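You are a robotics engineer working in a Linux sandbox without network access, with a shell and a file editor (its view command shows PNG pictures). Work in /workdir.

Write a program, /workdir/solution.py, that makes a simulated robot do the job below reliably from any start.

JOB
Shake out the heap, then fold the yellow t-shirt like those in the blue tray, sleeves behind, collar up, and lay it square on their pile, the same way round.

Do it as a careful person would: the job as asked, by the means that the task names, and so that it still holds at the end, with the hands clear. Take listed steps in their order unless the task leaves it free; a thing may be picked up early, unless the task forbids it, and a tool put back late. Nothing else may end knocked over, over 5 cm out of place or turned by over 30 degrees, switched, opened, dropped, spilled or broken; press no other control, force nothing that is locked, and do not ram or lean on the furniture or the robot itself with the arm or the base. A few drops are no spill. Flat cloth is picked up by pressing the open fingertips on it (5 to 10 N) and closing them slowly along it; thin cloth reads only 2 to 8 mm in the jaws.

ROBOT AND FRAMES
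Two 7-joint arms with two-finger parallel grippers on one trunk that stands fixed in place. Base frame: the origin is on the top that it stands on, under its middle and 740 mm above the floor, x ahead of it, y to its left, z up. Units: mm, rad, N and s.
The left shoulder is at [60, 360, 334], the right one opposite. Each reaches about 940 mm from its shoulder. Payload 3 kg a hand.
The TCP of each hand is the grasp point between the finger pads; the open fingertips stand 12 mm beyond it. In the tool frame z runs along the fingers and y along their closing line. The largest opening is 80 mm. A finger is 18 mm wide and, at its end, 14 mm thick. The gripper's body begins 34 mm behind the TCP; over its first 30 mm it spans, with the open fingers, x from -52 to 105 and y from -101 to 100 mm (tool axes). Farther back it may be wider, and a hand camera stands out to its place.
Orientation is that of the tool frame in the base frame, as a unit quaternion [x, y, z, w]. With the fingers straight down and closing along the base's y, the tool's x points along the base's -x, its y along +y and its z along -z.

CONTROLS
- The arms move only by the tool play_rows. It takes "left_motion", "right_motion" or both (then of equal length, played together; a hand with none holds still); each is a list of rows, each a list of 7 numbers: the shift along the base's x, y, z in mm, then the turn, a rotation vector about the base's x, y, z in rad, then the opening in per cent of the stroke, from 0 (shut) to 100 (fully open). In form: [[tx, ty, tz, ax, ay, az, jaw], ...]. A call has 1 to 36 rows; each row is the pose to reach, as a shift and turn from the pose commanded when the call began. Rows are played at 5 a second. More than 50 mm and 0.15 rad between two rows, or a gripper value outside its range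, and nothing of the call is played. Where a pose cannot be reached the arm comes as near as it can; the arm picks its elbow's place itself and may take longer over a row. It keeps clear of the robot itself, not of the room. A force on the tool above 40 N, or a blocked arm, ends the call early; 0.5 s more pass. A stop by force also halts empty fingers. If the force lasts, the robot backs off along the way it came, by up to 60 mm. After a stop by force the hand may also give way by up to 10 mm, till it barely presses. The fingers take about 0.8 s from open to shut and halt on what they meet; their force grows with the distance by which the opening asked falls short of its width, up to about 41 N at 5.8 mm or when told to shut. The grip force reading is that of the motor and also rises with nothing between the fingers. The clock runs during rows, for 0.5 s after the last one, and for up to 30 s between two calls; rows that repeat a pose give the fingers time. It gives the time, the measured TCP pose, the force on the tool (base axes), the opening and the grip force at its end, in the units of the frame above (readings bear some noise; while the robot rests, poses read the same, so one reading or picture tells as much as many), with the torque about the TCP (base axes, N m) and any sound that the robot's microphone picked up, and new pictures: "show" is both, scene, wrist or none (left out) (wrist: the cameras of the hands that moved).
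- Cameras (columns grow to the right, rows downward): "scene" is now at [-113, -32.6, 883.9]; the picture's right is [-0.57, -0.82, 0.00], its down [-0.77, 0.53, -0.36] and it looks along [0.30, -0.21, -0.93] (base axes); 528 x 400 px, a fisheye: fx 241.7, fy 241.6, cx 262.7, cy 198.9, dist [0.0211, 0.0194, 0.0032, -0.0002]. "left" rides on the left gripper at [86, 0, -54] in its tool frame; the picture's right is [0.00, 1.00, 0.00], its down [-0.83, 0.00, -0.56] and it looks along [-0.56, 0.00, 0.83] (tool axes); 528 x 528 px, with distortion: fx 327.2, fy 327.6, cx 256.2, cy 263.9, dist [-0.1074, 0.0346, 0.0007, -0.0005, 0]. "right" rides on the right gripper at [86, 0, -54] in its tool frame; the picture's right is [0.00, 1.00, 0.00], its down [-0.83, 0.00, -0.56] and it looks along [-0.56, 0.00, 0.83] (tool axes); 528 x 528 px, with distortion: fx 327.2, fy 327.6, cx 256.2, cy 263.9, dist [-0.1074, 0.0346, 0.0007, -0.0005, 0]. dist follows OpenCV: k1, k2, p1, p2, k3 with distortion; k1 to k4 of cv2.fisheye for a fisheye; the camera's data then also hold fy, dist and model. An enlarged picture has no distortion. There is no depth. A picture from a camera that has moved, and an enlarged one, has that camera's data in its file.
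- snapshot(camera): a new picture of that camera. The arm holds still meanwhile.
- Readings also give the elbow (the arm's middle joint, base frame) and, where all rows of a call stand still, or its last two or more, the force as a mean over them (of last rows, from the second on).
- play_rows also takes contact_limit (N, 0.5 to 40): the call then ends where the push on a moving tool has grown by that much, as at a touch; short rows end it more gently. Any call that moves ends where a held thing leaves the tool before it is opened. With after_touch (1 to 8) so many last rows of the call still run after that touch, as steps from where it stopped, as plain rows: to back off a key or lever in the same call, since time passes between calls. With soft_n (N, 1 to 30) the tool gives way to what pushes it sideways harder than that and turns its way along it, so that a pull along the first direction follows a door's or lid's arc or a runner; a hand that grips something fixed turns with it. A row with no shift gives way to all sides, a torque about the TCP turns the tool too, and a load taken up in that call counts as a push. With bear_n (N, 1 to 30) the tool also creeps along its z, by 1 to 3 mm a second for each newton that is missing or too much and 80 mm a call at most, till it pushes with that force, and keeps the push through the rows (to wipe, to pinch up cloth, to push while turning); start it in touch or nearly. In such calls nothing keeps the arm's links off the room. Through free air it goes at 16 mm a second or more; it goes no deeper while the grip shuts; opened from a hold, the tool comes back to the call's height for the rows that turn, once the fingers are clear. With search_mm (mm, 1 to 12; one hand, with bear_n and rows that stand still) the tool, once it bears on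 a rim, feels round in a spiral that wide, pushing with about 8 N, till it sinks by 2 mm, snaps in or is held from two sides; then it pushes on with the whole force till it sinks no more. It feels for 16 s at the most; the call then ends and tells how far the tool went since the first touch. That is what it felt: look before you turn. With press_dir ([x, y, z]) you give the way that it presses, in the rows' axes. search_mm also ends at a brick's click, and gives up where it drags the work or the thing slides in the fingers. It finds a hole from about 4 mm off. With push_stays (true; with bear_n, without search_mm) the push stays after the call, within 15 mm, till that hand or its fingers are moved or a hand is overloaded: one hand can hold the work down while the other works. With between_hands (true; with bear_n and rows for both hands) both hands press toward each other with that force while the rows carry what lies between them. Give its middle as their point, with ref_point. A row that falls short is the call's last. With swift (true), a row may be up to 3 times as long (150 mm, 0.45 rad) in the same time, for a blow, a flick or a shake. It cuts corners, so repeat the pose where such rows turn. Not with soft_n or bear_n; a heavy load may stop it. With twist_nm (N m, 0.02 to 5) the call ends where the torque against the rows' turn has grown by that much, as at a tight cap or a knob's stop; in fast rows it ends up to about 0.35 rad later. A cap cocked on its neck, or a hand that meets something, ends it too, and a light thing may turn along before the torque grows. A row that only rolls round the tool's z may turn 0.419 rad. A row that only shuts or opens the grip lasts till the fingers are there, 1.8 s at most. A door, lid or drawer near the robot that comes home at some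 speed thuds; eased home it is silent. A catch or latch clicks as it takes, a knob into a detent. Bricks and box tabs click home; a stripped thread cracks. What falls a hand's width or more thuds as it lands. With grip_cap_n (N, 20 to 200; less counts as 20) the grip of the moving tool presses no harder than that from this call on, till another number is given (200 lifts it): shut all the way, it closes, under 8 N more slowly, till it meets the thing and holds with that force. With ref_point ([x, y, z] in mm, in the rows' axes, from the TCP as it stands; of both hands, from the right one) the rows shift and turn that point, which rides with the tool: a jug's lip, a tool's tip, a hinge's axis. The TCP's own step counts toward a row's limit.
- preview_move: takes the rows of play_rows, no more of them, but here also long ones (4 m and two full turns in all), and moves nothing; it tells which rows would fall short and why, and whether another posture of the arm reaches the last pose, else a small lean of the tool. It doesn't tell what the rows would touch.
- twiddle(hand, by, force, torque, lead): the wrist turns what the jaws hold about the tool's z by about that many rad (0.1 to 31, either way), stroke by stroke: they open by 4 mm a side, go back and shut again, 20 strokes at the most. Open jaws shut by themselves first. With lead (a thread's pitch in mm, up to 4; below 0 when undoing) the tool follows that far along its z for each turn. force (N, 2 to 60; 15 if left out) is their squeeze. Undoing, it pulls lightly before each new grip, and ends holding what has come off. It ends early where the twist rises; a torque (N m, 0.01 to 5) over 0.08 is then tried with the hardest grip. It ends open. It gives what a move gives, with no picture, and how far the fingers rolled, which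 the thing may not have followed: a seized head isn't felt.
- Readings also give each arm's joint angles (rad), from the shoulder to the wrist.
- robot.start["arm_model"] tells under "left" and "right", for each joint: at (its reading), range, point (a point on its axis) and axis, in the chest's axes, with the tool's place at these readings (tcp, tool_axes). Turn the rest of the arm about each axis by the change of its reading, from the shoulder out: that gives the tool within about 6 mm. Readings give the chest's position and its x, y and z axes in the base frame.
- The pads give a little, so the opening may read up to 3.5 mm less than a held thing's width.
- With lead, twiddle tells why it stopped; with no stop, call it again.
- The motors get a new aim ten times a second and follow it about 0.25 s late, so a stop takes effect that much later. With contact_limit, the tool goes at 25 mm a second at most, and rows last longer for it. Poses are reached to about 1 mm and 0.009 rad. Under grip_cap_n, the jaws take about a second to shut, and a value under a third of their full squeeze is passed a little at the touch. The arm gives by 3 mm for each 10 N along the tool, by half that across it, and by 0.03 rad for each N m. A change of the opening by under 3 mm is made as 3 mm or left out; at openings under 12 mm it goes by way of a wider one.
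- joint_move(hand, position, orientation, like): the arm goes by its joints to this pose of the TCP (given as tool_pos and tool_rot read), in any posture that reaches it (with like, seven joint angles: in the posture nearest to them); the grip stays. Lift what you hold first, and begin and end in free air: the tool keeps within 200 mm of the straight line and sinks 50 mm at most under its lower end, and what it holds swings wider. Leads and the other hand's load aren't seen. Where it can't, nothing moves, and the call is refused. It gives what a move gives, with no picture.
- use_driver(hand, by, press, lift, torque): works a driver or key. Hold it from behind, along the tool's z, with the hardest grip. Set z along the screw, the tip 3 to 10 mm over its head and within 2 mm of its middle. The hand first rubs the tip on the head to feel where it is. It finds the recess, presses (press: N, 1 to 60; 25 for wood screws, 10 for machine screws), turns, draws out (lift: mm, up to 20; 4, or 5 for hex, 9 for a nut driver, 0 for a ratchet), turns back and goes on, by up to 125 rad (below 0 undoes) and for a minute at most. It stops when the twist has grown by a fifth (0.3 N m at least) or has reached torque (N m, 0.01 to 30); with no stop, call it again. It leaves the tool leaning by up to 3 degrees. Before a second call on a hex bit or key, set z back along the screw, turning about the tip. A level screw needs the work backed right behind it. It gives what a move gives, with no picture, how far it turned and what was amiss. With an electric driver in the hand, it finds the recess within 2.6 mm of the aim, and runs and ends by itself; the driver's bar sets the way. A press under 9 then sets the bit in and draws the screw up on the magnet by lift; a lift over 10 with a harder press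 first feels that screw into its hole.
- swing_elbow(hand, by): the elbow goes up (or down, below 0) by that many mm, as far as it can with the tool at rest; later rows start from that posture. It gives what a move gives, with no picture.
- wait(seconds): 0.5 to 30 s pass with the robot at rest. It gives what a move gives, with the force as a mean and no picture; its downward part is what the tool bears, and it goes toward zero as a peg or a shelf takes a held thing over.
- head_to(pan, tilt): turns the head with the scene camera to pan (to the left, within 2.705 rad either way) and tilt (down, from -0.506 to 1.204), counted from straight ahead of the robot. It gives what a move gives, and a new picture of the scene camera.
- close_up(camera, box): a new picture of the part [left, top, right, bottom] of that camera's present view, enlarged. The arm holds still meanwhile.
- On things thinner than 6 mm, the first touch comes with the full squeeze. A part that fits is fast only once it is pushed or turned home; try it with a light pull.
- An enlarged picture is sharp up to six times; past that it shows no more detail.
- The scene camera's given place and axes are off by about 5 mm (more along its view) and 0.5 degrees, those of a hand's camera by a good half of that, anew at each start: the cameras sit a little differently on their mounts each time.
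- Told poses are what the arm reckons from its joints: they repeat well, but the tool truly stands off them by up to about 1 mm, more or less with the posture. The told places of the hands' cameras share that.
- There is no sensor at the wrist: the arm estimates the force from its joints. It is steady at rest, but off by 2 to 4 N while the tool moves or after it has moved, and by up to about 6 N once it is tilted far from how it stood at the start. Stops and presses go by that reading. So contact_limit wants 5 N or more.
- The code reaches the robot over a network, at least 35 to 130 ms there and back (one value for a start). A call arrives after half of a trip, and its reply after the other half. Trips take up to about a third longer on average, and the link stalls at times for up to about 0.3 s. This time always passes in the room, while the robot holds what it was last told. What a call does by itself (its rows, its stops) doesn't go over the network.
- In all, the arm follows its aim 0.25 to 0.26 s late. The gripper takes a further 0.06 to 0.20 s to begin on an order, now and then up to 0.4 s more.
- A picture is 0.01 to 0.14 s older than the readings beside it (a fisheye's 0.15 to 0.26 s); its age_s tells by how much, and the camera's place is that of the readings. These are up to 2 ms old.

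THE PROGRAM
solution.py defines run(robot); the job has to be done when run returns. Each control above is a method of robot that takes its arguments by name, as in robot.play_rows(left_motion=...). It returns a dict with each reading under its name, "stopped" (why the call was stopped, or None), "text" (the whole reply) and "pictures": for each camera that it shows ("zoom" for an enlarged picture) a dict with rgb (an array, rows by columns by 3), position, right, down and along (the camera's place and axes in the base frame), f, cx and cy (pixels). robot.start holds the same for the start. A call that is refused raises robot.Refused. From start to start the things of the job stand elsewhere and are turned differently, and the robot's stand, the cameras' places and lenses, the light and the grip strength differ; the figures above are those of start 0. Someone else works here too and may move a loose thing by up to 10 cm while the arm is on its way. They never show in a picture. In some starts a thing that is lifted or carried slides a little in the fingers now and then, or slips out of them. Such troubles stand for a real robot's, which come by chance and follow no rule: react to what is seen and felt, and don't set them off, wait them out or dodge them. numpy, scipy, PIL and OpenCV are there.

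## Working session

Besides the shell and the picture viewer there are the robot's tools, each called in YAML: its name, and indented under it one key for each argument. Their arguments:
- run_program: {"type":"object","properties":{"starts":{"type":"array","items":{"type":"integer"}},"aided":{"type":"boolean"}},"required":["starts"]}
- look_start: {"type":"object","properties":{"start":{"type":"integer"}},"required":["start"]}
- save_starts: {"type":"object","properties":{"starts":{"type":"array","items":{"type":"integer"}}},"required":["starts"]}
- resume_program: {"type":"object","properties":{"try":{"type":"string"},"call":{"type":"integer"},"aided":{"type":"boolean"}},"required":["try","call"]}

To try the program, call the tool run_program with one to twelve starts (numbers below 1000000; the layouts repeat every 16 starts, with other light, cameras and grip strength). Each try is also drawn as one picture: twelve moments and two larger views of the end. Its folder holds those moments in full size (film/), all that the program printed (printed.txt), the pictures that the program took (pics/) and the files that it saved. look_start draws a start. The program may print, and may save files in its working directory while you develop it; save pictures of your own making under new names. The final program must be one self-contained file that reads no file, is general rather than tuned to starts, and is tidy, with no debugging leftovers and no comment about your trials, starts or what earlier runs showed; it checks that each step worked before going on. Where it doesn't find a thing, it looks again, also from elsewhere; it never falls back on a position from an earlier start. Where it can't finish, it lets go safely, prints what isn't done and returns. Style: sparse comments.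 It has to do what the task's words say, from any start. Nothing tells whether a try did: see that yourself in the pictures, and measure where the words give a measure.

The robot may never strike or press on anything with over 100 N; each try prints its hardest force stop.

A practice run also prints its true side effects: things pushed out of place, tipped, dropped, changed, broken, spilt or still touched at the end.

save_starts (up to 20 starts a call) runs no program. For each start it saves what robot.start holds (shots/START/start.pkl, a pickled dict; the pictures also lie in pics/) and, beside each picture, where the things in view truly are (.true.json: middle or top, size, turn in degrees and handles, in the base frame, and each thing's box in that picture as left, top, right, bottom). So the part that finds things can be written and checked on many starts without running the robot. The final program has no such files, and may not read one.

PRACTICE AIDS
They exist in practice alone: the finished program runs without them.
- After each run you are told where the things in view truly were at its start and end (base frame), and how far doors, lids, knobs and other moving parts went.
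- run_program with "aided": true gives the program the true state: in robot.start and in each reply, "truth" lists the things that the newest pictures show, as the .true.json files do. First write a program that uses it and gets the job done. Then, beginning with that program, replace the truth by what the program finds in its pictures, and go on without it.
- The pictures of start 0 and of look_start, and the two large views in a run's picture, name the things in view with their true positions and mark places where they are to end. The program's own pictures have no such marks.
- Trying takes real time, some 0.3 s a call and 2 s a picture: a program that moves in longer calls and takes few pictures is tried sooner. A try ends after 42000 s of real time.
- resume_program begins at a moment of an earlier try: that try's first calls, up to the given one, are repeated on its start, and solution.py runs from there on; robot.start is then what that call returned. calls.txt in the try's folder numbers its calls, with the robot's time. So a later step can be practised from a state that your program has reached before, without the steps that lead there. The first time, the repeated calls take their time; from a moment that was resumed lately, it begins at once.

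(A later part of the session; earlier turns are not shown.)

```bash
cd /workdir && sed -n 1,400p src/c_job.py
```

```text
HANG = {hand: np.array([555.0, 70 * SIDE[hand], 740.0]) for hand in HANDS}
HOLD = np.array([540.0, 0.0, 505.0])
OPEN_AREA = 100000.0
MOTIF_AT = -160.0
SLIDES = (0, 30, 60, 90, 120)  # how far the strip may be drawn along before it is folded across
CORNER = 22.0  # a folded shirt is gripped this far in from its sides
TAKING, LAYING = ((-150, 0), (-50, 190)), ((125, 190), (-115, 60))  # where along it, and how high, the hands then work
SLIDING, PARKING, CRAMPED = 1000.0, 4000.0, 60000.0  # costs of extra moves, and of a top that is too small
P = dict(taut=12, in_sleeve=3, in_hem=0, cin=17, kv=8, xo=1, xw=42, xt=4, width=48, low=40)  #DEV


def lattice(first, turns, step):
    """That frame, followed by frames all over the top that are turned from it by these angles."""
    x, y, turn = (g.ravel() for g in np.meshgrid(np.arange(200.0, 720, step), np.arange(-400.0, 401, step), turns))
    return Frame(np.vstack([first.origin, np.c_[x, y]]), first.angle + np.r_[0, turn])


def two_hand_cost(poses):
    """The cost of some (point, point, height) in a row, whichever hand takes which point."""
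    return np.minimum(sum(pair_cost(a, b, z) for a, b, z in poses), sum(pair_cost(b, a, z) for a, b, z in poses))


def corner_cost(frame, side, stations):
    """The cost of holding a folded shirt by its corners, the left hand at that side of it."""
    return sum(pair_cost(frame.world(70 * side, v), frame.world(-70 * side, v), z) for v, z in stations)


def unlike_best(frames, cost, count):
    """The indices of the cheapest frames, leaving out those very like a cheaper one."""
    cost, best = cost.copy(), []
    for _ in range(count):
        best.append(np.argmin(cost))
        offsets = np.c_[frames.origin - frames.origin[best[-1]], 150 * (frames.along - frames.along[best[-1]])]
        cost[np.linalg.norm(offsets, axis=1) < 55] = np.inf
    return best


def rank_places(table, outline, half, drag, way, *later):
    """Places to lay the shirt down, the best first, as (cost, frame headed the way of the drag, side of the left hand).

    The outline, given in that frame with the left hand at +u, has to be on the free top. The drag goes away from
    the robot (way 1), towards it or either way. Later steps add their costs, each to the best places so far.
    """
    grids = np.meshgrid(np.arange(100.0, 720, 20), np.arange(-340.0, 341, 20), np.arange(-90.0, 91, 10), way or (1, -1))
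    x, y, angle, way = (g.ravel() for g in grids)
    frames, sides = Frame(np.c_[x, y], angle + 90 - 90 * way), -way[:, None]
    cost = 0.002 * np.sum((frames.world(0, -200) - [420, 0])**2, 1) + 0.12 * angle**2
    for u, v, weight in outline:
        points = frames.world(u * sides, v)
        cost += weight * lack(table.room(points), 25) + 6 * min(weight, 1) * lack(table.inside(points), -15)
    for v, z in ((0, 0), (-drag, 200)):
        hands = [frames.world(u * sides, v) for u in (half, -half)]
        cost += pair_cost(*hands, z) + (z == 0) * sum(10 * lack(table.inside(place), 10) for place in hands)
    for step, count in zip(later, (6000, 300)):
        keep = np.argsort(cost)[:count]
        frames, sides, cost = frames[keep], sides[keep], cost[keep] + step(frames[keep], sides[keep])
    note("place", [(int(cost[k]), *frames.origin[k].astype(int).tolist(), int(wrap(frames.angle[k]))) for k in unlike_best(frames, cost, 2)])  #DEV
    return [(cost[k], frames[k], sides[k, 0]) for k in unlike_best(frames, cost, 10)]


def next_grip_cost(table, *pairs):
    """For rank_places: the cost of next pinching these pairs of points."""
    def cost(frames, sides):
        points = [[frames.world(u * sides, v) for u, v in pair] for pair in pairs]
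        return sum(two_hand_cost([(a, b, 0)]) + table.crowding(a) + table.crowding(b) for a, b in points)
    return cost


def side_fold_cost(table, shirts):
    """How awkward it is to fold both sides of shirts that lie so."""
    cost = 0
    for s in (1, -1):
        poses = [(shirts.world(s * u, -120), shirts.world(s * w, -400), 0) for u, w in ((215, 135), (-25, 55))]
        cost += 0.6 * two_hand_cost(poses) + sum(map(table.crowding, poses[0][:2]))
    return cost


def cross_fold_cost(table, shirts, slide):
    """How awkward it is to fold strips across, after drawing them along that far."""
    stations = ((-15, 30), (slide - 15, 0), (slide - 230, 150), (slide - 445, 50))
    crowding = sum(table.crowding(shirts.world(u, v)) for u in (-70, 70) for v in (slide - 15, slide - 445))
    return 3 * slide + crowding + np.minimum(*(corner_cost(shirts, side, stations) for side in (1, -1)))


def parcel_from(shirts, slide):
    return Frame(shirts.world(0, slide - 340), shirts.angle + 180)


def folding_places(table, half, held_at, way, docks=None):
    """Places to lay the shirt, held that far along it, so that it can be folded and, given the docks, stacked."""
    by_hem = held_at < -SHIRT_LENGTH / 2
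    depth = -held_at if by_hem else SHIRT_LENGTH + held_at
    outline = [(s * u, held_at - v if by_hem else v - held_at, weight) for s in (1, -1) for u, v, weight in
               ((60, 10, 3), (130, -40, 1), (250, -105, 1.5), (205, -188, 1), (170, -426, 3), (160, -300, 1), (0, -426, 1))]
    outline += [(s * 100, -depth - 35, 0.1) for s in (1, -1)]

    def shirts(frames):
        return Frame(frames.world(0, held_at if by_hem else -held_at), frames.angle + 180 * by_hem)

    def folding(frames, _):
        return side_fold_cost(table, shirts(frames)) + np.min([cross_fold_cost(table, shirts(frames), slide) for slide in SLIDES[::2]], 0)

    def stacking(frames, _):
        folds = np.array([cross_fold_cost(table, shirts(frames), slide) for slide in SLIDES[::2]])
        return np.min(folds + [docks.stacking_cost(parcel_from(shirts(frames), slide)) for slide in SLIDES[::2]], 0) - folds.min(0)

    return rank_places(table, outline, half, depth + 37, way, *[folding, stacking][:1 + bool(docks)]), depth


def rim_grips(tray, size, goal):
    """(cost, hand, frames on the way) for sliding the tray by its rim, at the corners where the pile leaves room."""
    options = []
    for hand, side, (inward, ahead) in product(HANDS, (1, -1), ((24, 1.5), (1.5, 24))):
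        grip = Frame(tray.world(side * (size[0] / 2 - inward), ahead - size[1] / 2), tray.angle + (180 if ahead > inward else -90 * side))
        way = [tray.carried(grip, tray.towards(goal, share)) for share in np.linspace(0, 1, 9)]
        spots, wrists = (np.array([f.world(0, lean) for f in way]) for lean in (0, 103))
        twist = np.array([f.angle for f in way]) - easy_yaw(hand, wrists)
        turns = 360 * np.round((twist.max(0) + twist.min(0)) / 720)
        cost = reach_cost(hand, wrists) + lack(radius(hand, spots), 300) + 3 * lack(-np.abs(twist - turns), -135)
        options.append((cost.max(0), hand, [Frame(f.origin, f.angle - turns) for f in way]))
    return options


def border(parcels):
    return np.array([parcels.world(u, v) for u, v in resample(np.array([(-95, -115), (95, -115), (95, 115), (-95, 115.0)]), 52)[0]])


def slide_cost(table, tray, size, goals):
    """How awkward it is to slide the tray to each of these places."""
    cost = np.min([cost for cost, _, _ in rim_grips(tray, size, goals)], 0) + 3 * lack(table.inside(goals.origin), 90)
    for pose in (tray.towards(goals, share) for share in np.linspace(0.125, 1, 8)):
        cost += 5 * lack(np.maximum(table.inside(pose.origin), -tray.gap(pose.origin, size)), 20)
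        cost += sum(5 * lack(pose.gap(foot, size), 125) for foot in SHOULDER.values()) + 5 * lack(pose.gap(POST, size), 90)
    return cost + SLIDING + np.linalg.norm(goals.origin - tray.origin, axis=1) + 6 * np.abs(goals.angle - tray.angle)


class Docks:
    """Places of the tray, its present one first, at which both hands reach over the pile."""

    def __init__(self, table, tray, size):
        self.tray, self.size = tray, size
        frames = lattice(tray, np.arange(-150, 151, 15), 30)
        kept = []
        for side in (1, -1):
            cost = corner_cost(frames, side, LAYING)
            near = np.r_[0, 1 + np.argsort((cost + 3 * lack(table.inside(frames.origin), 90))[1:])[:2000]]
            cost = cost[near] + np.r_[0, slide_cost(table, tray, size, frames[near[1:]])]
            kept += [(near[k], side, cost[k]) for k in np.r_[0, 1 + np.argsort(cost[1:])[:120]]]
        index, self.sides, self.costs = map(np.array, zip(*kept))
        self.frames, self.moved = frames[index], index > 0

    def costs_for(self, parcels):
        """For each dock and each folded shirt, how awkward it is to bring them together."""
        docks, side = self.frames[:, None, None], self.sides[:, None]
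        gap = np.min([self.tray.towards(docks, share).gap(border(parcels), self.size).min(1) for share in (0.5, 0.8, 1)], 0)
        hands = np.array([parcels.world(u, v) for u in (-70, 70) for v in (-130, -90)])
        taking = np.where(side > 0, *(corner_cost(parcels, s, TAKING) for s in (1, -1)))
        turn = wrap(parcels.angle + 90 + 90 * side) - wrap(self.frames.angle[:, None] + 90 + 90 * side)
        return (self.costs[:, None] + taking + 8 * np.abs(turn) + 1.5 * lack(docks.gap(hands, self.size).min(1), 100)
                + 8 * lack(gap, 30) * self.moved[:, None])

    def stacking_cost(self, parcels):
        """The cost of stacking folded shirts, from where they lie or by way of another place."""
        taking = np.minimum(*(corner_cost(parcels, side, TAKING) for side in (1, -1)))
        return np.minimum(self.costs_for(parcels).min(0), taking + self.costs.min() + 2 * PARKING)


def parking_places(table, docks, parcel):
    """Places at which the folded shirt could wait for the tray, with the whole cost of stacking it from there."""
    parks = lattice(parcel, np.arange(-90, 91, 15), 30)
    cost = PARKING + 2 * lack(table.room(border(parks)).min(0), 15) + lack(table.inside(parks.world(0, -150)), 15)
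    cost += 15 * np.abs(parks.angle - parcel.angle) + sum(table.crowding(parks.world(u, -115)) for u in (-70, 70))
    cost += np.min([corner_cost(parcel, s, TAKING) + corner_cost(parks, s, LAYING) for s in (1, -1)], 0)
    keep = np.argsort(cost + np.minimum(*(corner_cost(parks, s, TAKING) for s in (1, -1))))[:1000]
    parks, cost = parks[keep], cost[keep] + docks.costs_for(parks[keep]).min(0)
    return [(cost[k], parks[k]) for k in unlike_best(parks, cost, 4)]


def way_aside(table, tray, size):
    """Two stages by which the tray leaves the middle of the top: out to the far edge, and along it."""
    outward, offset = table.edges[0]
    edge = Frame(tray.origin + (offset - 95 - tray.origin @ outward) * outward, tray.angle)
    runs = np.arange(200.0, 700, 20)
    goals = Frame(edge.origin - runs[:, None] * table.seam.along, np.full(len(runs), tray.angle))
    return [edge, goals[np.argmin(slide_cost(table, edge, size, goals) - 40 * runs)]]


def share_out(a, b):
    """Which hand takes which of two points."""
    return dict(zip(HANDS, (a, b) if pair_cost(a, b) <= pair_cost(b, a) else (b, a)))


def crossing(rays):
    """The point nearest to several (start, direction) rays."""
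    sums = [np.eye(3) - np.outer(along, along) for _, along in rays]
    return np.linalg.solve(sum(sums), sum(m @ start for m, (start, _) in zip(sums, rays)))


def ray_to(picture, point):
    start = np.asarray(picture["position"], float)
    return start, unit(point - start)


class Job:
    def __init__(self, robot):
        self.arms = Arms(robot)
        self.scene = self.table = self.pile = self.pile_size = self.eye = None
        self.tray = self.tray_size = self.home = None
        self.aside = []
        self.pile_top = 36.0
        self.shirt_at = self.frame = self.porthole = None
        self.stage, self.lays, self.relays, self.misses, self.shifts, self.stackings = "loose", [], 0, 0, 0, 0

    # Looking

    def waiting(self, hand):
        return at((520, 400 * SIDE[hand], 380), (-30 * SIDE[hand], 0, 0))

    def stand_by(self):
        self.arms.travel({hand: self.waiting(hand) for hand in HANDS})

    def get_set(self, choices):
        """Bring the empty hands to the start of the first (paths, ...) that they can follow from there, if any."""
        arms = self.arms
        for afresh in (False, True):
            for choice in choices[:3] if afresh else choices:
                start = {hand: path[:1] for hand, path in choice[0].items()}
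                if afresh:
                    self.stand_by()
                with suppress(Setback):
                    if arms.can_reach(start if afresh else choice[0]):
                        arms.move(start)
                        arms.untwist()
                        if arms.can_reach(choice[0]):
                            note("set", [c is choice for c in choices].index(True), "of", len(choices), afresh)  #DEV
                            return choice
        note("set NONE of", len(choices))  #DEV
        return None

    def look_down(self, centre, height, hands=HANDS, back=60.0):
        """A picture from a hand camera above a place, about that far nearer to the arm's foot."""
        choices = []
        for hand, facing, behind in product(hands, (1, -1), np.arange(-200.0, 360, 20)):
            yaw = azimuth(hand, centre) - 90 * (1 - facing) * SIDE[hand]
            turn = vec(yaw, min(22 - np.degrees(np.arctan2(behind, height)), 35), 0)
            place = vec(centre - behind * direction(yaw), height) - rotation(turn).apply([86, 0, -54])
            strain = wrist_strain(hand, place, -facing * turn[1]) + max(330 - radius(hand, place), 0) - 3 * facing
            strain += 0.1 * abs(facing * behind - back) + 0.02 * abs(radius(hand, centre) - 480)
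            choices.append((strain, hand, place, turn))
        _, hand, place, turn = min(choices, key=lambda c: c[0])
        self.arms.travel({hand: at(place, turn), OTHER[hand]: self.waiting(OTHER[hand])})
        return self.arms.picture(hand)

    def overview(self, attempt=0):
        """A picture of the whole top; later attempts take it with the head and the arms elsewhere."""
        aside = (400, 400, 140)[attempt % 3]
        self.arms.travel({h: at((520, aside * SIDE[h], 380), (-30 * SIDE[h], 0, 0)) for h in HANDS})
        self.scene = self.arms.call("head_to", pan=(0.0, 0.6, -0.6, 0.3)[attempt % 4], tilt=0.95)["pictures"]["scene"]
        return self.scene

    def survey(self):
        pile = self.seek_pile()
        height = self.motif_height(pile)
        note("top", height)  #DEV
        if height is None or not 10 < height < 150:
            raise Setback("the pile could not be measured")
        self.pile_top = height
        self.note_pile(self.pile_in(pile.view.picture, pile.centre) or pile)
        self.tray, self.tray_size = find_tray(pile, self.pile.angle)
        if np.any(self.tray_size < self.pile_size + 20):
            raise Setback("the tray's rim was not made out")
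        self.table = Table(View.level(self.overview(), (450, 0), (650, 950), z=0, res=4), self.pile)
        note("edges", [(int(heading(n)), int(o)) for n, o in self.table.edges]); keep("scene", self.scene)  #DEV
        self.home, self.shirt_at = self.tray, self.spot_shirt(self.scene)
        if self.table.edges and min(folding_places(self.table, 135, -70, way)[0][0][0] for way in (1, -1)) > CRAMPED:
            self.table.annex = (self.tray_size[1] / 2 + 110, SEAM + self.tray_size[0] / 2 + 10)
            self.aside = way_aside(self.table, self.tray, self.tray_size)
            note("ASIDE", [f.origin.round() for f in self.aside])  #DEV

    def pile_in(self, picture, centre):
        keep("pile", picture)  #DEV
        piles = find_piles(View.level(picture, centre, (320, 320), self.pile_top - 12, 1.5))
        return piles[0] if piles else None

    def see_pile(self, centre):
        """What lies in the tray, seen whole from above it; None where it is not there."""
        self.eye = min(HANDS, key=lambda h: radius(h, centre))
        for _ in range(3):
            pile = self.pile_in(self.look_down(centre, 430, [self.eye], 0), centre)
            if pile is None or pile.whole and np.linalg.norm(pile.centre - centre) < 45:
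                break
            centre = pile.centre
        return pile

    def seek_pile(self):
        """What lies in the tray, looked for where it last was and then all over the top."""
        pile = self.tray and self.see_pile(self.tray.origin)
        for attempt in range(self.misses, self.misses + 6):
            if not pile:
                piles = find_piles(View.level(self.overview(attempt), (450, 0), (650, 1000), z=24, res=4))
                pile = piles and self.see_pile(piles[0].centre)
        if not pile:
            raise Setback("the tray with the pile was not found")
        return pile

    def motif_height(self, pile):
        """The height of the motif on a pile just seen, from a second view a step aside."""
        arms, hand = self.arms, self.eye
        aside = left_of(direction(arms.aim[hand][3]))
        arms.move({hand: [at(arms.place(hand) - vec(150 * aside * np.sign(aside[1] * arms.place(hand)[1]), 0)), at()]}, BRISK)
        other = self.pile_in(arms.picture(hand), pile.centre)
        if not (other and other.shows_motif and pile.shows_motif):
            return None
        rays = [ray_to(p.view.picture, vec(p.porthole(), p.view.origin[2])) for p in (pile, other)]
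        point = crossing(rays)
        return point[2] if np.linalg.norm(np.cross(point - rays[0][0], rays[0][1])) < 3 else None

    def note_pile(self, blob):
        """The pile's frame, centred across on the motif of its top shirt."""
        frame, self.pile_size = collar_frame(blob)
        aside = frame.local(blob.lifted(blob.porthole(), self.pile_top))[0]
        self.place_pile(Frame(frame.world(np.clip(0.7 * aside, -8, 8), 0), frame.angle))
        note("pile", self.pile.origin.round(), round(wrap(self.pile.angle)), self.pile_size.round(), round(aside), truth_pile(self.pile))  #DEV

    def place_pile(self, pile):
        self.pile = pile
        if self.table:
            self.table.pile = pile

    def place_tray(self, tray):
        self.place_pile(self.tray.carried(self.pile, tray))
        self.tray = tray

    def follow_tray(self):
        """Look where the tray now stands, and give what lies in it."""
        pile = self.seek_pile()
        tray, size = find_tray(pile, self.tray.angle)
        note("tray", tray.origin.round(), round(wrap(tray.angle)), size.round(), "moved", self.tray.local(tray.origin).round(), round(tray.angle - self.tray.angle, 1))  #DEV
        if np.all(np.abs(size - self.tray_size) < 18):
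            self.place_tray(tray)
        return pile

    def loose_cloths(self, view):
        off_pile = self.table.from_pile(view.grid()) > 14
        return [b for b in view.cloths(6000, off_pile) if self.table.room(b.centre) > -130]

    def spot_shirt(self, scene):
        cloths = self.loose_cloths(View.level(scene, (450, 0), (650, 950), z=30, res=4))
        return cloths[0].centre if cloths else None

    def see_shirt(self, height=620.0, z=3.0):
        """The whole shirt as a hand camera sees it from above."""
        followed = False
        for attempt in range(6):
            if self.shirt_at is None:
                self.shirt_at = self.spot_shirt(self.overview(attempt))
            if self.shirt_at is None:
                continue
            view = View.level(self.look_down(self.shirt_at, height), self.shirt_at, (400, 400), z)
            if not followed and np.sum(np.abs(self.table.from_pile(view.points(view.blue)) - 110) < 45) > 120:
                note("TRAY MOVED?")  #DEV
                self.follow_tray()
                followed = True
            cloths = self.loose_cloths(view)
            self.shirt_at = (cloths[0].outline.min(0) + cloths[0].outline.max(0)) / 2 if cloths else None
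            if cloths and (cloths[0].whole or attempt > 1):
                keep("shirt", view.picture)  #DEV
                return cloths[0]
            height = max(height, 620.0)
        raise Setback("the shirt was not found")

    def snagged(self, hand):
        """Whether the hand's camera shows cloth on its open fingers."""
        x, y, z = self.arms.turn(hand).as_matrix().T
        view = View(self.arms.call("snapshot", camera=hand)["pictures"][hand], self.arms.place(hand) + 9 * x, [y, z], (-70, -22), (70, 8), 1.0)
        across, along = np.moveaxis(view.grid(), -1, 0)
        finger = np.abs(np.abs(across) - self.arms.gap(hand) / 2 - 5 - 0.55 * np.maximum(-along, 0)) < 3
        note("snag", hand, round(view.yellow[finger].mean(), 2)); keep("snag", view.picture)  #DEV
        return view.yellow[finger].mean() > 0.12

    # Gripping

    def pinch(self, pinch):
        """Take the cloth and tell where; a hand that comes up empty tries again farther in."""
        arms, grips, empty = self.arms, {}, list(pinch.grips)
        idle = {h: [self.waiting(h)] for h in HANDS if h not in empty}
        for attempt in range(3):
            trial = pinch.again(attempt)
            arms.move({**idle, **{h: trial.approach[h] for h in empty}})
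            with suppress(ForceStop):
                arms.move({h: trial.sweep[h] for h in empty}, EASY, bear_n=6, press_dir=[0, 0, -1])
            for _ in range(3):
                with suppress(ForceStop):
                    arms.move({h: [at(arms.place(h) + 2 * UP, jaw=0), at(arms.place(h) + 7 * UP, rows=2)] for h in empty}, EASY)
                    break
            grips.update({h: trial.grips[h] for h in empty})
            empty = [h for h in grips if not arms.holds(h)]
            note("gaps", [arms.gap(h) for h in grips])  #DEV
```

```bash
cd /workdir && sed -n 400,720p src/c_job.py
```

```text
            note("gaps", [arms.gap(h) for h in grips])  #DEV
            if not empty:
                return grips
            note("MISSED", empty)  #DEV
            arms.move({h: [at(arms.place(h) + 25 * UP)] for h in empty}, EASY)
        raise Setback("the cloth could not be pinched")

    def check_grip(self, *hands):
        for hand in hands:
            if not self.arms.holds(hand):
                raise Setback(f"the {hand} hand has no cloth")

    def release(self, hands, opening, sweep=(0.0, 0.0)):
        paths = {}
        for hand in hands:
            place = self.arms.aim[hand][:3] + vec(sweep, 0)
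            paths[hand] = [at(jaw=opening), at(place, rows=3)][:1 + np.any(sweep)] + [at(place + 25 * UP), at(place + 75 * UP)]
        self.arms.move(paths, EASY)

    def free_fingers(self):
        """Work off any cloth that stayed hooked on a finger."""
        arms = self.arms
        for attempt in range(4):
            hooked = [h for h in HANDS if self.snagged(h)]
            if not hooked:
                return
            note("SNAGGED", hooked)  #DEV
            aside = 45 * direction(100.0 * attempt)
            arms.move({h: [at(vec(arms.place(h)[:2], 45), jaw=8), at(jaw=76, rows=3), at(vec(arms.place(h)[:2] + aside, 150), jaw=20),
                           at(vec(arms.place(h)[:2] - aside, 110)), at(vec(arms.place(h)[:2], 170), jaw=44), at()] for h in hooked}, BRISK)

    def free_yaws(self, hand, place, yaws):
        """Those yaws, each in its usable turn and the best first, that keep the hand off the robot's feet."""
        middle = easy_yaw(hand, place)
        yaws = middle + wrap(np.asarray(yaws, float) - middle)
        body = balls(np.array([vec(place, 0, yaw, 0, 0) for yaw in yaws]))[:, :5, :2]
        gaps = np.minimum(radius(hand, body) - 190, np.linalg.norm(body - POST, axis=-1) - 125).min(1)
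        off = np.abs(yaws - middle)
        cost = 0.2 * off + 4 * np.maximum(off - 135, 0) + 2 * np.maximum(-gaps, 0)
        return yaws[np.argsort(cost)]

    # Shaking out

    def take_up(self, blob, attempt):
        """Take the heap by its top, or a flatter tangle by a corner; gives the hand that holds it."""
        arms = self.arms
        if blob.area < 36000 and attempt == 0:
            hand = self.top_grip(vec(blob.centre, 62), 48)
            arms.move({hand: [at(vec(blob.centre, 62)), at(jaw=0)]}, EASY)
            self.check_grip(hand)
            return hand
        merit = np.linalg.norm(blob.outline - blob.centre, axis=1) - np.sqrt([reach_cost(h, blob.outline) for h in HANDS])
        merit -= 3 * np.maximum(30 - self.table.room(blob.outline), 0) + np.maximum(115 - self.table.from_pile(blob.outline), 0)
        choices = []
        for _ in range(6):
            arm, k = np.unravel_index(np.argmax(merit), merit.shape)
            hand, corner = HANDS[arm], blob.outline[k]
            merit[arm, np.linalg.norm(blob.outline - corner, axis=1) < 70] = -np.inf
            outward = unit(corner - blob.centre)
            yaw = self.free_yaws(hand, corner, heading(outward) + np.array([90, -90]))[0]
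            pinch = Pinch(self.table, {hand: corner}, outward, {hand: yaw}, 40, 0, 4, 9)
            choices.append(({**pinch.then(), OTHER[hand]: [self.waiting(OTHER[hand])]}, pinch))
        choice = self.get_set(choices[attempt % 3 // 2:])
        if choice is None:
            return self.press_up(vec(blob.spot_near(self.table.roomiest("left"), 30), 45), 45)
        return next(iter(self.pinch(choice[1])))

    def top_grip(self, place, opening):
        """Bring the handier hand, opened, over a place."""
        hand = min(HANDS, key=lambda h: reach_cost(h, place[:2]) + abs(radius(h, place) - 480))
        turns = [leaning(hand, place, yaw, place[2] < 50) for yaw in self.free_yaws(hand, place[:2], np.arange(0, 360, 30))[:4]]
        idle = {OTHER[hand]: [self.waiting(OTHER[hand])]}
        if not self.get_set([({hand: [at(place + 90 * UP, turn, opening), at(place)], **idle},) for turn in turns]):
            raise Setback("the shirt is out of reach")
        return hand

    def press_up(self, place, depth):
        """Feel down from a place for cloth that has no edge to take it by, and pinch it up."""
        arms, hand = self.arms, self.top_grip(place, 50)
        arms.move({hand: [at(place)]}, EASY)
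        with suppress(ForceStop):
            arms.move({hand: [at(place - depth * UP)]}, SLOW, contact_limit=5)
        with suppress(ForceStop):
            arms.move({hand: [at(rows=3), at(jaw=8, rows=6)]}, EASY, bear_n=6, press_dir=[0, 0, -1])
        arms.move({hand: [at(arms.place(hand) + 2 * UP, jaw=0), at(arms.place(hand) + 10 * UP, rows=2)]}, EASY)
        self.check_grip(hand)
        return hand

    def hang_up(self, holder, first=()):
        catcher = OTHER[holder]
        side = SIDE[catcher]
        ready = at(HANG[holder] + [115, 245 * side, -400], (-115 * side, -80, 0), 80)
        self.arms.move({holder: [*first, at(HANG[holder], (45 * side, -40, 0)), at()],
                        catcher: [*[self.waiting(catcher) for _ in first], ready]}, 90.0)
        self.check_grip(holder)

    def sight_tip(self, catcher, near):
        """A ray to the cloth just above the lowest tip of the hanging shirt."""
        picture = self.arms.picture(catcher)
        sideways = left_of(unit(near[:2] - np.asarray(picture["position"])[:2]))
        view = View.upright(picture, near, sideways, 200, 120, 620)
        cloths = [b for b in view.cloths(1500) if abs(b.centre[0]) < 130]
        if not cloths:
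            raise Setback("the hanging shirt was not seen")
        points = cloths[0].points
        tip = points[np.argmin(points[:, 1])]
        band = points[(np.abs(points[:, 1] - tip[1] - 24) < 5) & (np.abs(points[:, 0] - tip[0]) < 45)]
        spot = view.origin + vec(band[:, 0].mean() if len(band) else tip[0], tip[1] + 24) @ view.axes
        return ray_to(picture, spot), spot

    def catch_tip(self, holder):
        """The free hand takes the lowest tip of the hanging shirt; gives the distance between the grips."""
        arms, catcher = self.arms, OTHER[holder]
        side, hang = SIDE[catcher], HANG[holder]
        for attempt in range(3):
            if attempt:
                arms.move({catcher: [at(arms.place(catcher) + [0, 150 * side, 0], jaw=80)]})
                self.hang_up(holder)
            first, spot = self.sight_tip(catcher, hang)
            arms.move({catcher: [at((spot[0], hang[1] + 165 * side, spot[2] + 15), (-90 * side, -90, 0))]})
            second, spot = self.sight_tip(catcher, vec(spot[0], hang[1]))
            tip = crossing([first, second])
            tip[:2] = hang[:2] + np.clip(tip[:2] - hang[:2], -90, 90)
            note("tip", tip.round()); peek(self, "hang")  #DEV
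            turn = (-90 * side, -102, 0)
            arms.move({catcher: [at(tip + [0, 80 * side, 0], turn), at(tip - [0, 4 * side, 0], rows=3), at(jaw=0)]}, EASY)
            self.check_grip(holder)
            if arms.holds(catcher):
                return np.linalg.norm(arms.place(holder) - arms.place(catcher))
        raise Setback("the lowest tip was not caught")

    def hand_over(self, holder, length):
        catcher = OTHER[holder]
        self.arms.move({catcher: [at((575, 0.4 * length * SIDE[catcher], 520), (-70 * SIDE[catcher], -55, 0))],
                        holder: [at((575, 0.4 * length * SIDE[holder], 470), (-70 * SIDE[holder], -40, 0))]}, 90.0)
        self.check_grip(catcher)
        self.arms.move({holder: [at(jaw=80)]})
        self.hang_up(catcher)
        return catcher

    def shake_out(self, holder):
        """From corner to corner the shirt hangs open; laid down so, it shows a side or its hem."""
        self.stage, self.shirt_at, self.lays = "loose", None, []
        above = vec(self.arms.place(holder)[:2], 500)
        self.hang_up(holder, [at(above, leaning(holder, above, self.arms.aim[holder][3]))])
        length = self.catch_tip(holder)
        for _ in range(3):
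            holder = self.hand_over(holder, length)
            length = self.catch_tip(holder)
            note("length", round(length))  #DEV
            if length > 400:
                break
        half = (length + P["taut"]) / 2
        self.hold_out(half, dict.fromkeys(HANDS, ()))
        s = SIDE[OTHER[holder]]
        outline = [(half, 0, 1), (-half, 0, 1), (0, -285, 2), (-138 * s, -305, 1), (205 * s, -126, 2), (-70 * s, -340, 0.3)]
        places = rank_places(self.table, outline, half, 340, None, next_grip_cost(self.table, ((-half * s, -10), (-110 * s, -280))))
        self.shirt_at = self.lay(places, half, 300).world(0, -150)

    def hold_out(self, half, first):
        """Hold the shirt stretched between the hands."""
        self.arms.move({h: [*first[h], at(HOLD + [0, half * SIDE[h], 0], (-90 * SIDE[h], -10, 0)), at()]
                        for h in HANDS}, BRISK)
        self.check_grip(*HANDS)

    def shake(self, along):
        places = {h: self.arms.aim[h][:3] for h in HANDS}
        strokes = ((45, 45), (-40, -15), (45, 45), (-40, -15), (0, 0), (0, 0))
        self.arms.move({h: [at(places[h] + vec(ahead * along, up)) for ahead, up in strokes] for h in HANDS}, 140.0)
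        self.check_grip(*HANDS)
        peek(self, "held")  #DEV

    def lay(self, places, half, depth):
        """Shake the hanging shirt and draw it onto the table so that it trails flat behind the hands."""
        choices = []
        for _, frame, side in places:
            ends = {h: frame.world(half * side * SIDE[h], 0) for h in HANDS}
            yaws, paths = back_to_back(ends), {h: [] for h in HANDS}
            for hand, (behind, z) in product(HANDS, ((depth + 20, depth + 90), (depth + 40, depth + 35), (depth - 40, depth - 35), (0, 24))):
                place = vec(ends[hand] - behind * frame.along, z)
                paths[hand].append(at(place, leaning(hand, place, yaws[hand], z < 100, 2 * half)))
            choices.append((paths, frame))
        paths, frame = self.arms.pick(choices) or choices[0]
        self.arms.move({h: paths[h][:1] for h in HANDS}, BRISK)
        self.shake(frame.along)
        self.arms.move({h: paths[h][1:] for h in HANDS}, EASY)
        self.check_grip(*HANDS)
        self.release(HANDS, 44)
        self.free_fingers()
        return frame

    def edge_grip(self, blob, part, points):
        """The way to pinch two points of one edge and lift them, as (paths, pinch, lift)."""
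        outward = -left_of(unit(points[1] - points[0]))
        if part != "shoulders":
            points = [blob.edge_from(blob.spot_near(corner, 16), outward) for corner in points]
        edges = share_out(*points)
        yaws = back_to_back(edges)
        outward = direction(yaws["left"] + 90) * np.sign(direction(yaws["left"] + 90) @ outward)
        pinch = Pinch(self.table, edges, outward, yaws, thickness=4 if blob.area > OPEN_AREA else 8)
        above = {h: vec(grip - 60 * outward, 230) for h, grip in pinch.grips.items()}
        lift = {h: [at(place, leaning(h, place, yaws[h]))] for h, place in above.items()}
        return pinch.then(lift), pinch, lift

    def spread(self, half, held_at):
        """Lay the shirt face down where it can be folded; held_at is the place of the grips along the shirt."""
        chest = HOLD[2] - TIP - abs(MOTIF_AT - held_at)
        picture = self.arms.enlarged(self.scene, vec(HOLD[:2], chest), 200)
        view = View.upright(picture, HOLD, (0, 1), 80, chest - 80, chest + 80)
        facing = np.sum(view.red | view.navy) * view.res**2 > 300
        note("face", int(np.sum(view.red | view.navy) * 4)); _save("face", picture["rgb"][:, :, ::-1])  #DEV
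        places, depth = folding_places(self.table, half, held_at, -1 if facing else 1, self.docks())
        self.shirt_at = self.lay(places, half, depth).world(0, SHIRT_LENGTH / 2 - depth)

    def lay_by(self, part, pinch, lift):
        """Held by its shoulders or hem the shirt trails flat; held by a side, it comes to show one of them."""
        self.shirt_at = None
        grips = self.pinch(pinch)
        half = np.linalg.norm(grips["left"] - grips["right"]) / 2 + 3
        self.hold_out(half, lift)
        if part != "side":
            return self.spread(half, -70 if part == "shoulders" else 28 - SHIRT_LENGTH)
        outline = [(s * (half + u), v, weight) for s in (1, -1) for u, v, weight in ((20, 20, 2), (60, -150, 1), (30, -310, 2), (0, -420, 0.3))]
        ends = next_grip_cost(self.table, *(((s * half, -10), (s * half, -290)) for s in (1, -1)))
        self.shirt_at = self.lay(rank_places(self.table, outline, half, 440, None, ends), half, 410).world(0, -200)

    def open_up(self, blob):
        """Take the step that brings a loose shirt nearer to lying flat; once it does, begin to fold it."""
        edges = straight_edges(blob) if blob.area > 42000 else []
        fit = ShirtFit.whole(blob, edges) if blob.area > OPEN_AREA else None
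        yoke = ShirtFit.yoke(blob)
        note("shirt area", int(blob.area), blob.shows_motif, fit and "match %.2f short %.0f sleeves %.0f" % (fit.match, fit.shortfalls.max(), fit.sleeves), "yoke %.2f/%.2f" % (yoke.match, yoke.yoke_match), ["%.1f/%d" % (c, np.linalg.norm(a - b)) for c, a, b in edges[:2]]); draw("state", blob, fit)  #DEV
        last = self.lays[-1] if self.lays else None
        if fit and last in ("hem", "shoulders") and not blob.shows_motif and self.misses < 2:
            ease = min(self.relays, 4)
            flat = fit.shortfalls.max() < 13 + 2 * ease and fit.sleeves > 180 - 4 * ease
            if flat and self.arms.pick(self.side_folds(fit, -1)) and self.fold_side(fit, 1):
                return
            self.relays += 1
        grips = [(2 + cost, "hem", a, b) if cost < (4.5 if fit else 2.0) else (4 + cost, "side", a, b) for cost, a, b in edges]
        if yoke.match > 0.6 and yoke.yoke_match > 0.7:
            grips.append((0, "shoulders", yoke.edge_near(145, -45), yoke.edge_near(-145, -45)))
        grips = [(cost + self.awkwardness(a, b) + (part == last) * (4 if part == "side" else 12), part, a, b) for cost, part, a, b in grips]
        grips = sorted((g for g in grips if g[0] < 22), key=lambda g: g[0])[max(self.misses - 1, 0):]
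        note("grips", ["%s %.1f" % (g[1], g[0]) for g in grips[:4]])  #DEV
        choice = len(self.lays) < 8 and self.get_set([(*self.edge_grip(blob, part, ends), part) for _, part, *ends in grips[:4]])
        if not choice:
            self.shirt_at = None
            return self.shake_out(self.take_up(blob, self.misses + len(self.lays)))
        _, pinch, lift, part = choice
        draw("edge", blob, None, pinch.grips.values())  #DEV
        self.lay_by(part, pinch, lift)
        self.lays.append(part)
        note("laid", part)  #DEV

    def awkwardness(self, a, b):
        points = np.array([a, b])
        crowding = np.maximum(90 - self.table.from_pile(points), 0) / 20 + np.maximum(-self.table.room(points), 0) / 10
        return two_hand_cost([(a, b, 0)]) / 2500 + crowding.sum()

    # Folding

    def folds(self, points, outward, creases, heights, slides, **grip):
        """Ways to fold two edge points over creases that lie that far along outward, ending at those heights.

        The cloth may first be drawn outward by one of the slides, which come with their costs.
        """
        points, apart = np.array(points), left_of(outward) @ (points[0] - points[1])
        mirrored = points - 2 * (points @ outward - creases)[:, None] * outward

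        def arcs(grips, share, yaws, slide):
            paths = {hand: [] for hand in HANDS}
            for hand, k in zip(HANDS, share):
                arm = max(grips[hand] @ outward - creases[k], 15)
                hinge = grips[hand] - (grips[hand] @ outward - creases[k] - slide) * outward
                top = max(0.65 * arm, 26) + TIP + 4
                arc = [(0.75 * arm, 0.7 * top + 5), (0, top), (-0.75 * arm, max(0.7 * top + 5, heights[k] + 3)), (-arm, heights[k])]
                for along, z in [(arm - 3, 45)] * (slide > 0) + arc:
                    place = vec(hinge + along * outward, z)
                    paths[hand].append(at(place, leaning(hand, place, yaws[hand], along > 0 or z < 50, abs(apart)), rows=2))
            return paths

        def effort(choice):
            share, slide = choice
            return slides[slide] + sum(pair_cost(*p[share]) for p in (points, mirrored + slide * outward))

        choices = []
        for share, slide in sorted(product(([0, 1], [1, 0]), slides), key=effort)[:6]:
            yaws = back_to_back({"left": (share[1] - share[0]) * apart * left_of(outward), "right": np.zeros(2)})
            pinch = Pinch(self.table, dict(zip(HANDS, points[share])), outward, yaws, **grip)
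            arc = partial(arcs, share=share, yaws=yaws, slide=slide)
            paths = pinch.then(arc(pinch.grips))
            away = {hand: [at(path[-1][:3] + vec(-25 * outward, z)) for z in (0, 75)] for hand, path in paths.items()}
            choices.append((joined(paths, away), pinch, arc, slide))
        note("effort", int(min(map(effort, product(([0, 1], [1, 0]), slides)))), "slide", choices[0][3])  #DEV
        return choices

    def turn_over(self, fold, outward, stage):
        _, pinch, arc, _ = fold
        grips = self.pinch(pinch)
        self.stage = stage
        self.arms.move(arc(grips), EASY)
        self.check_grip(*HANDS)
        self.release(HANDS, 40, -25 * outward)

    def side_folds(self, fit, side):
        frame, blob = fit.frame, fit.blob
        outward = side * frame.across
        points = [blob.edge_from(blob.spot_near(frame.world(side * u, v), 17), outward) for u, v in ((420, -85), (260, -520))]
        draw("side", blob, fit, points) if side < 0 else 0  #DEV
        crease = frame.origin @ outward + self.pile_size[0] / 2
        return self.folds(points, outward, [crease - P["in_sleeve"], crease - P["in_hem"]], [23 if side > 0 else 28, 22], {0: 0})

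    def fold_side(self, fit, side):
        """Fold one side with its sleeve over the back, if the hands reach."""
        fold = self.get_set(self.side_folds(fit, side))
        if fold:
            self.frame, self.shirt_at = fit.frame, fit.frame.world(0, -SHIRT_LENGTH / 2)
            self.turn_over(fold, side * fit.frame.across, "half" if side > 0 else "strip")
        return bool(fold)
```

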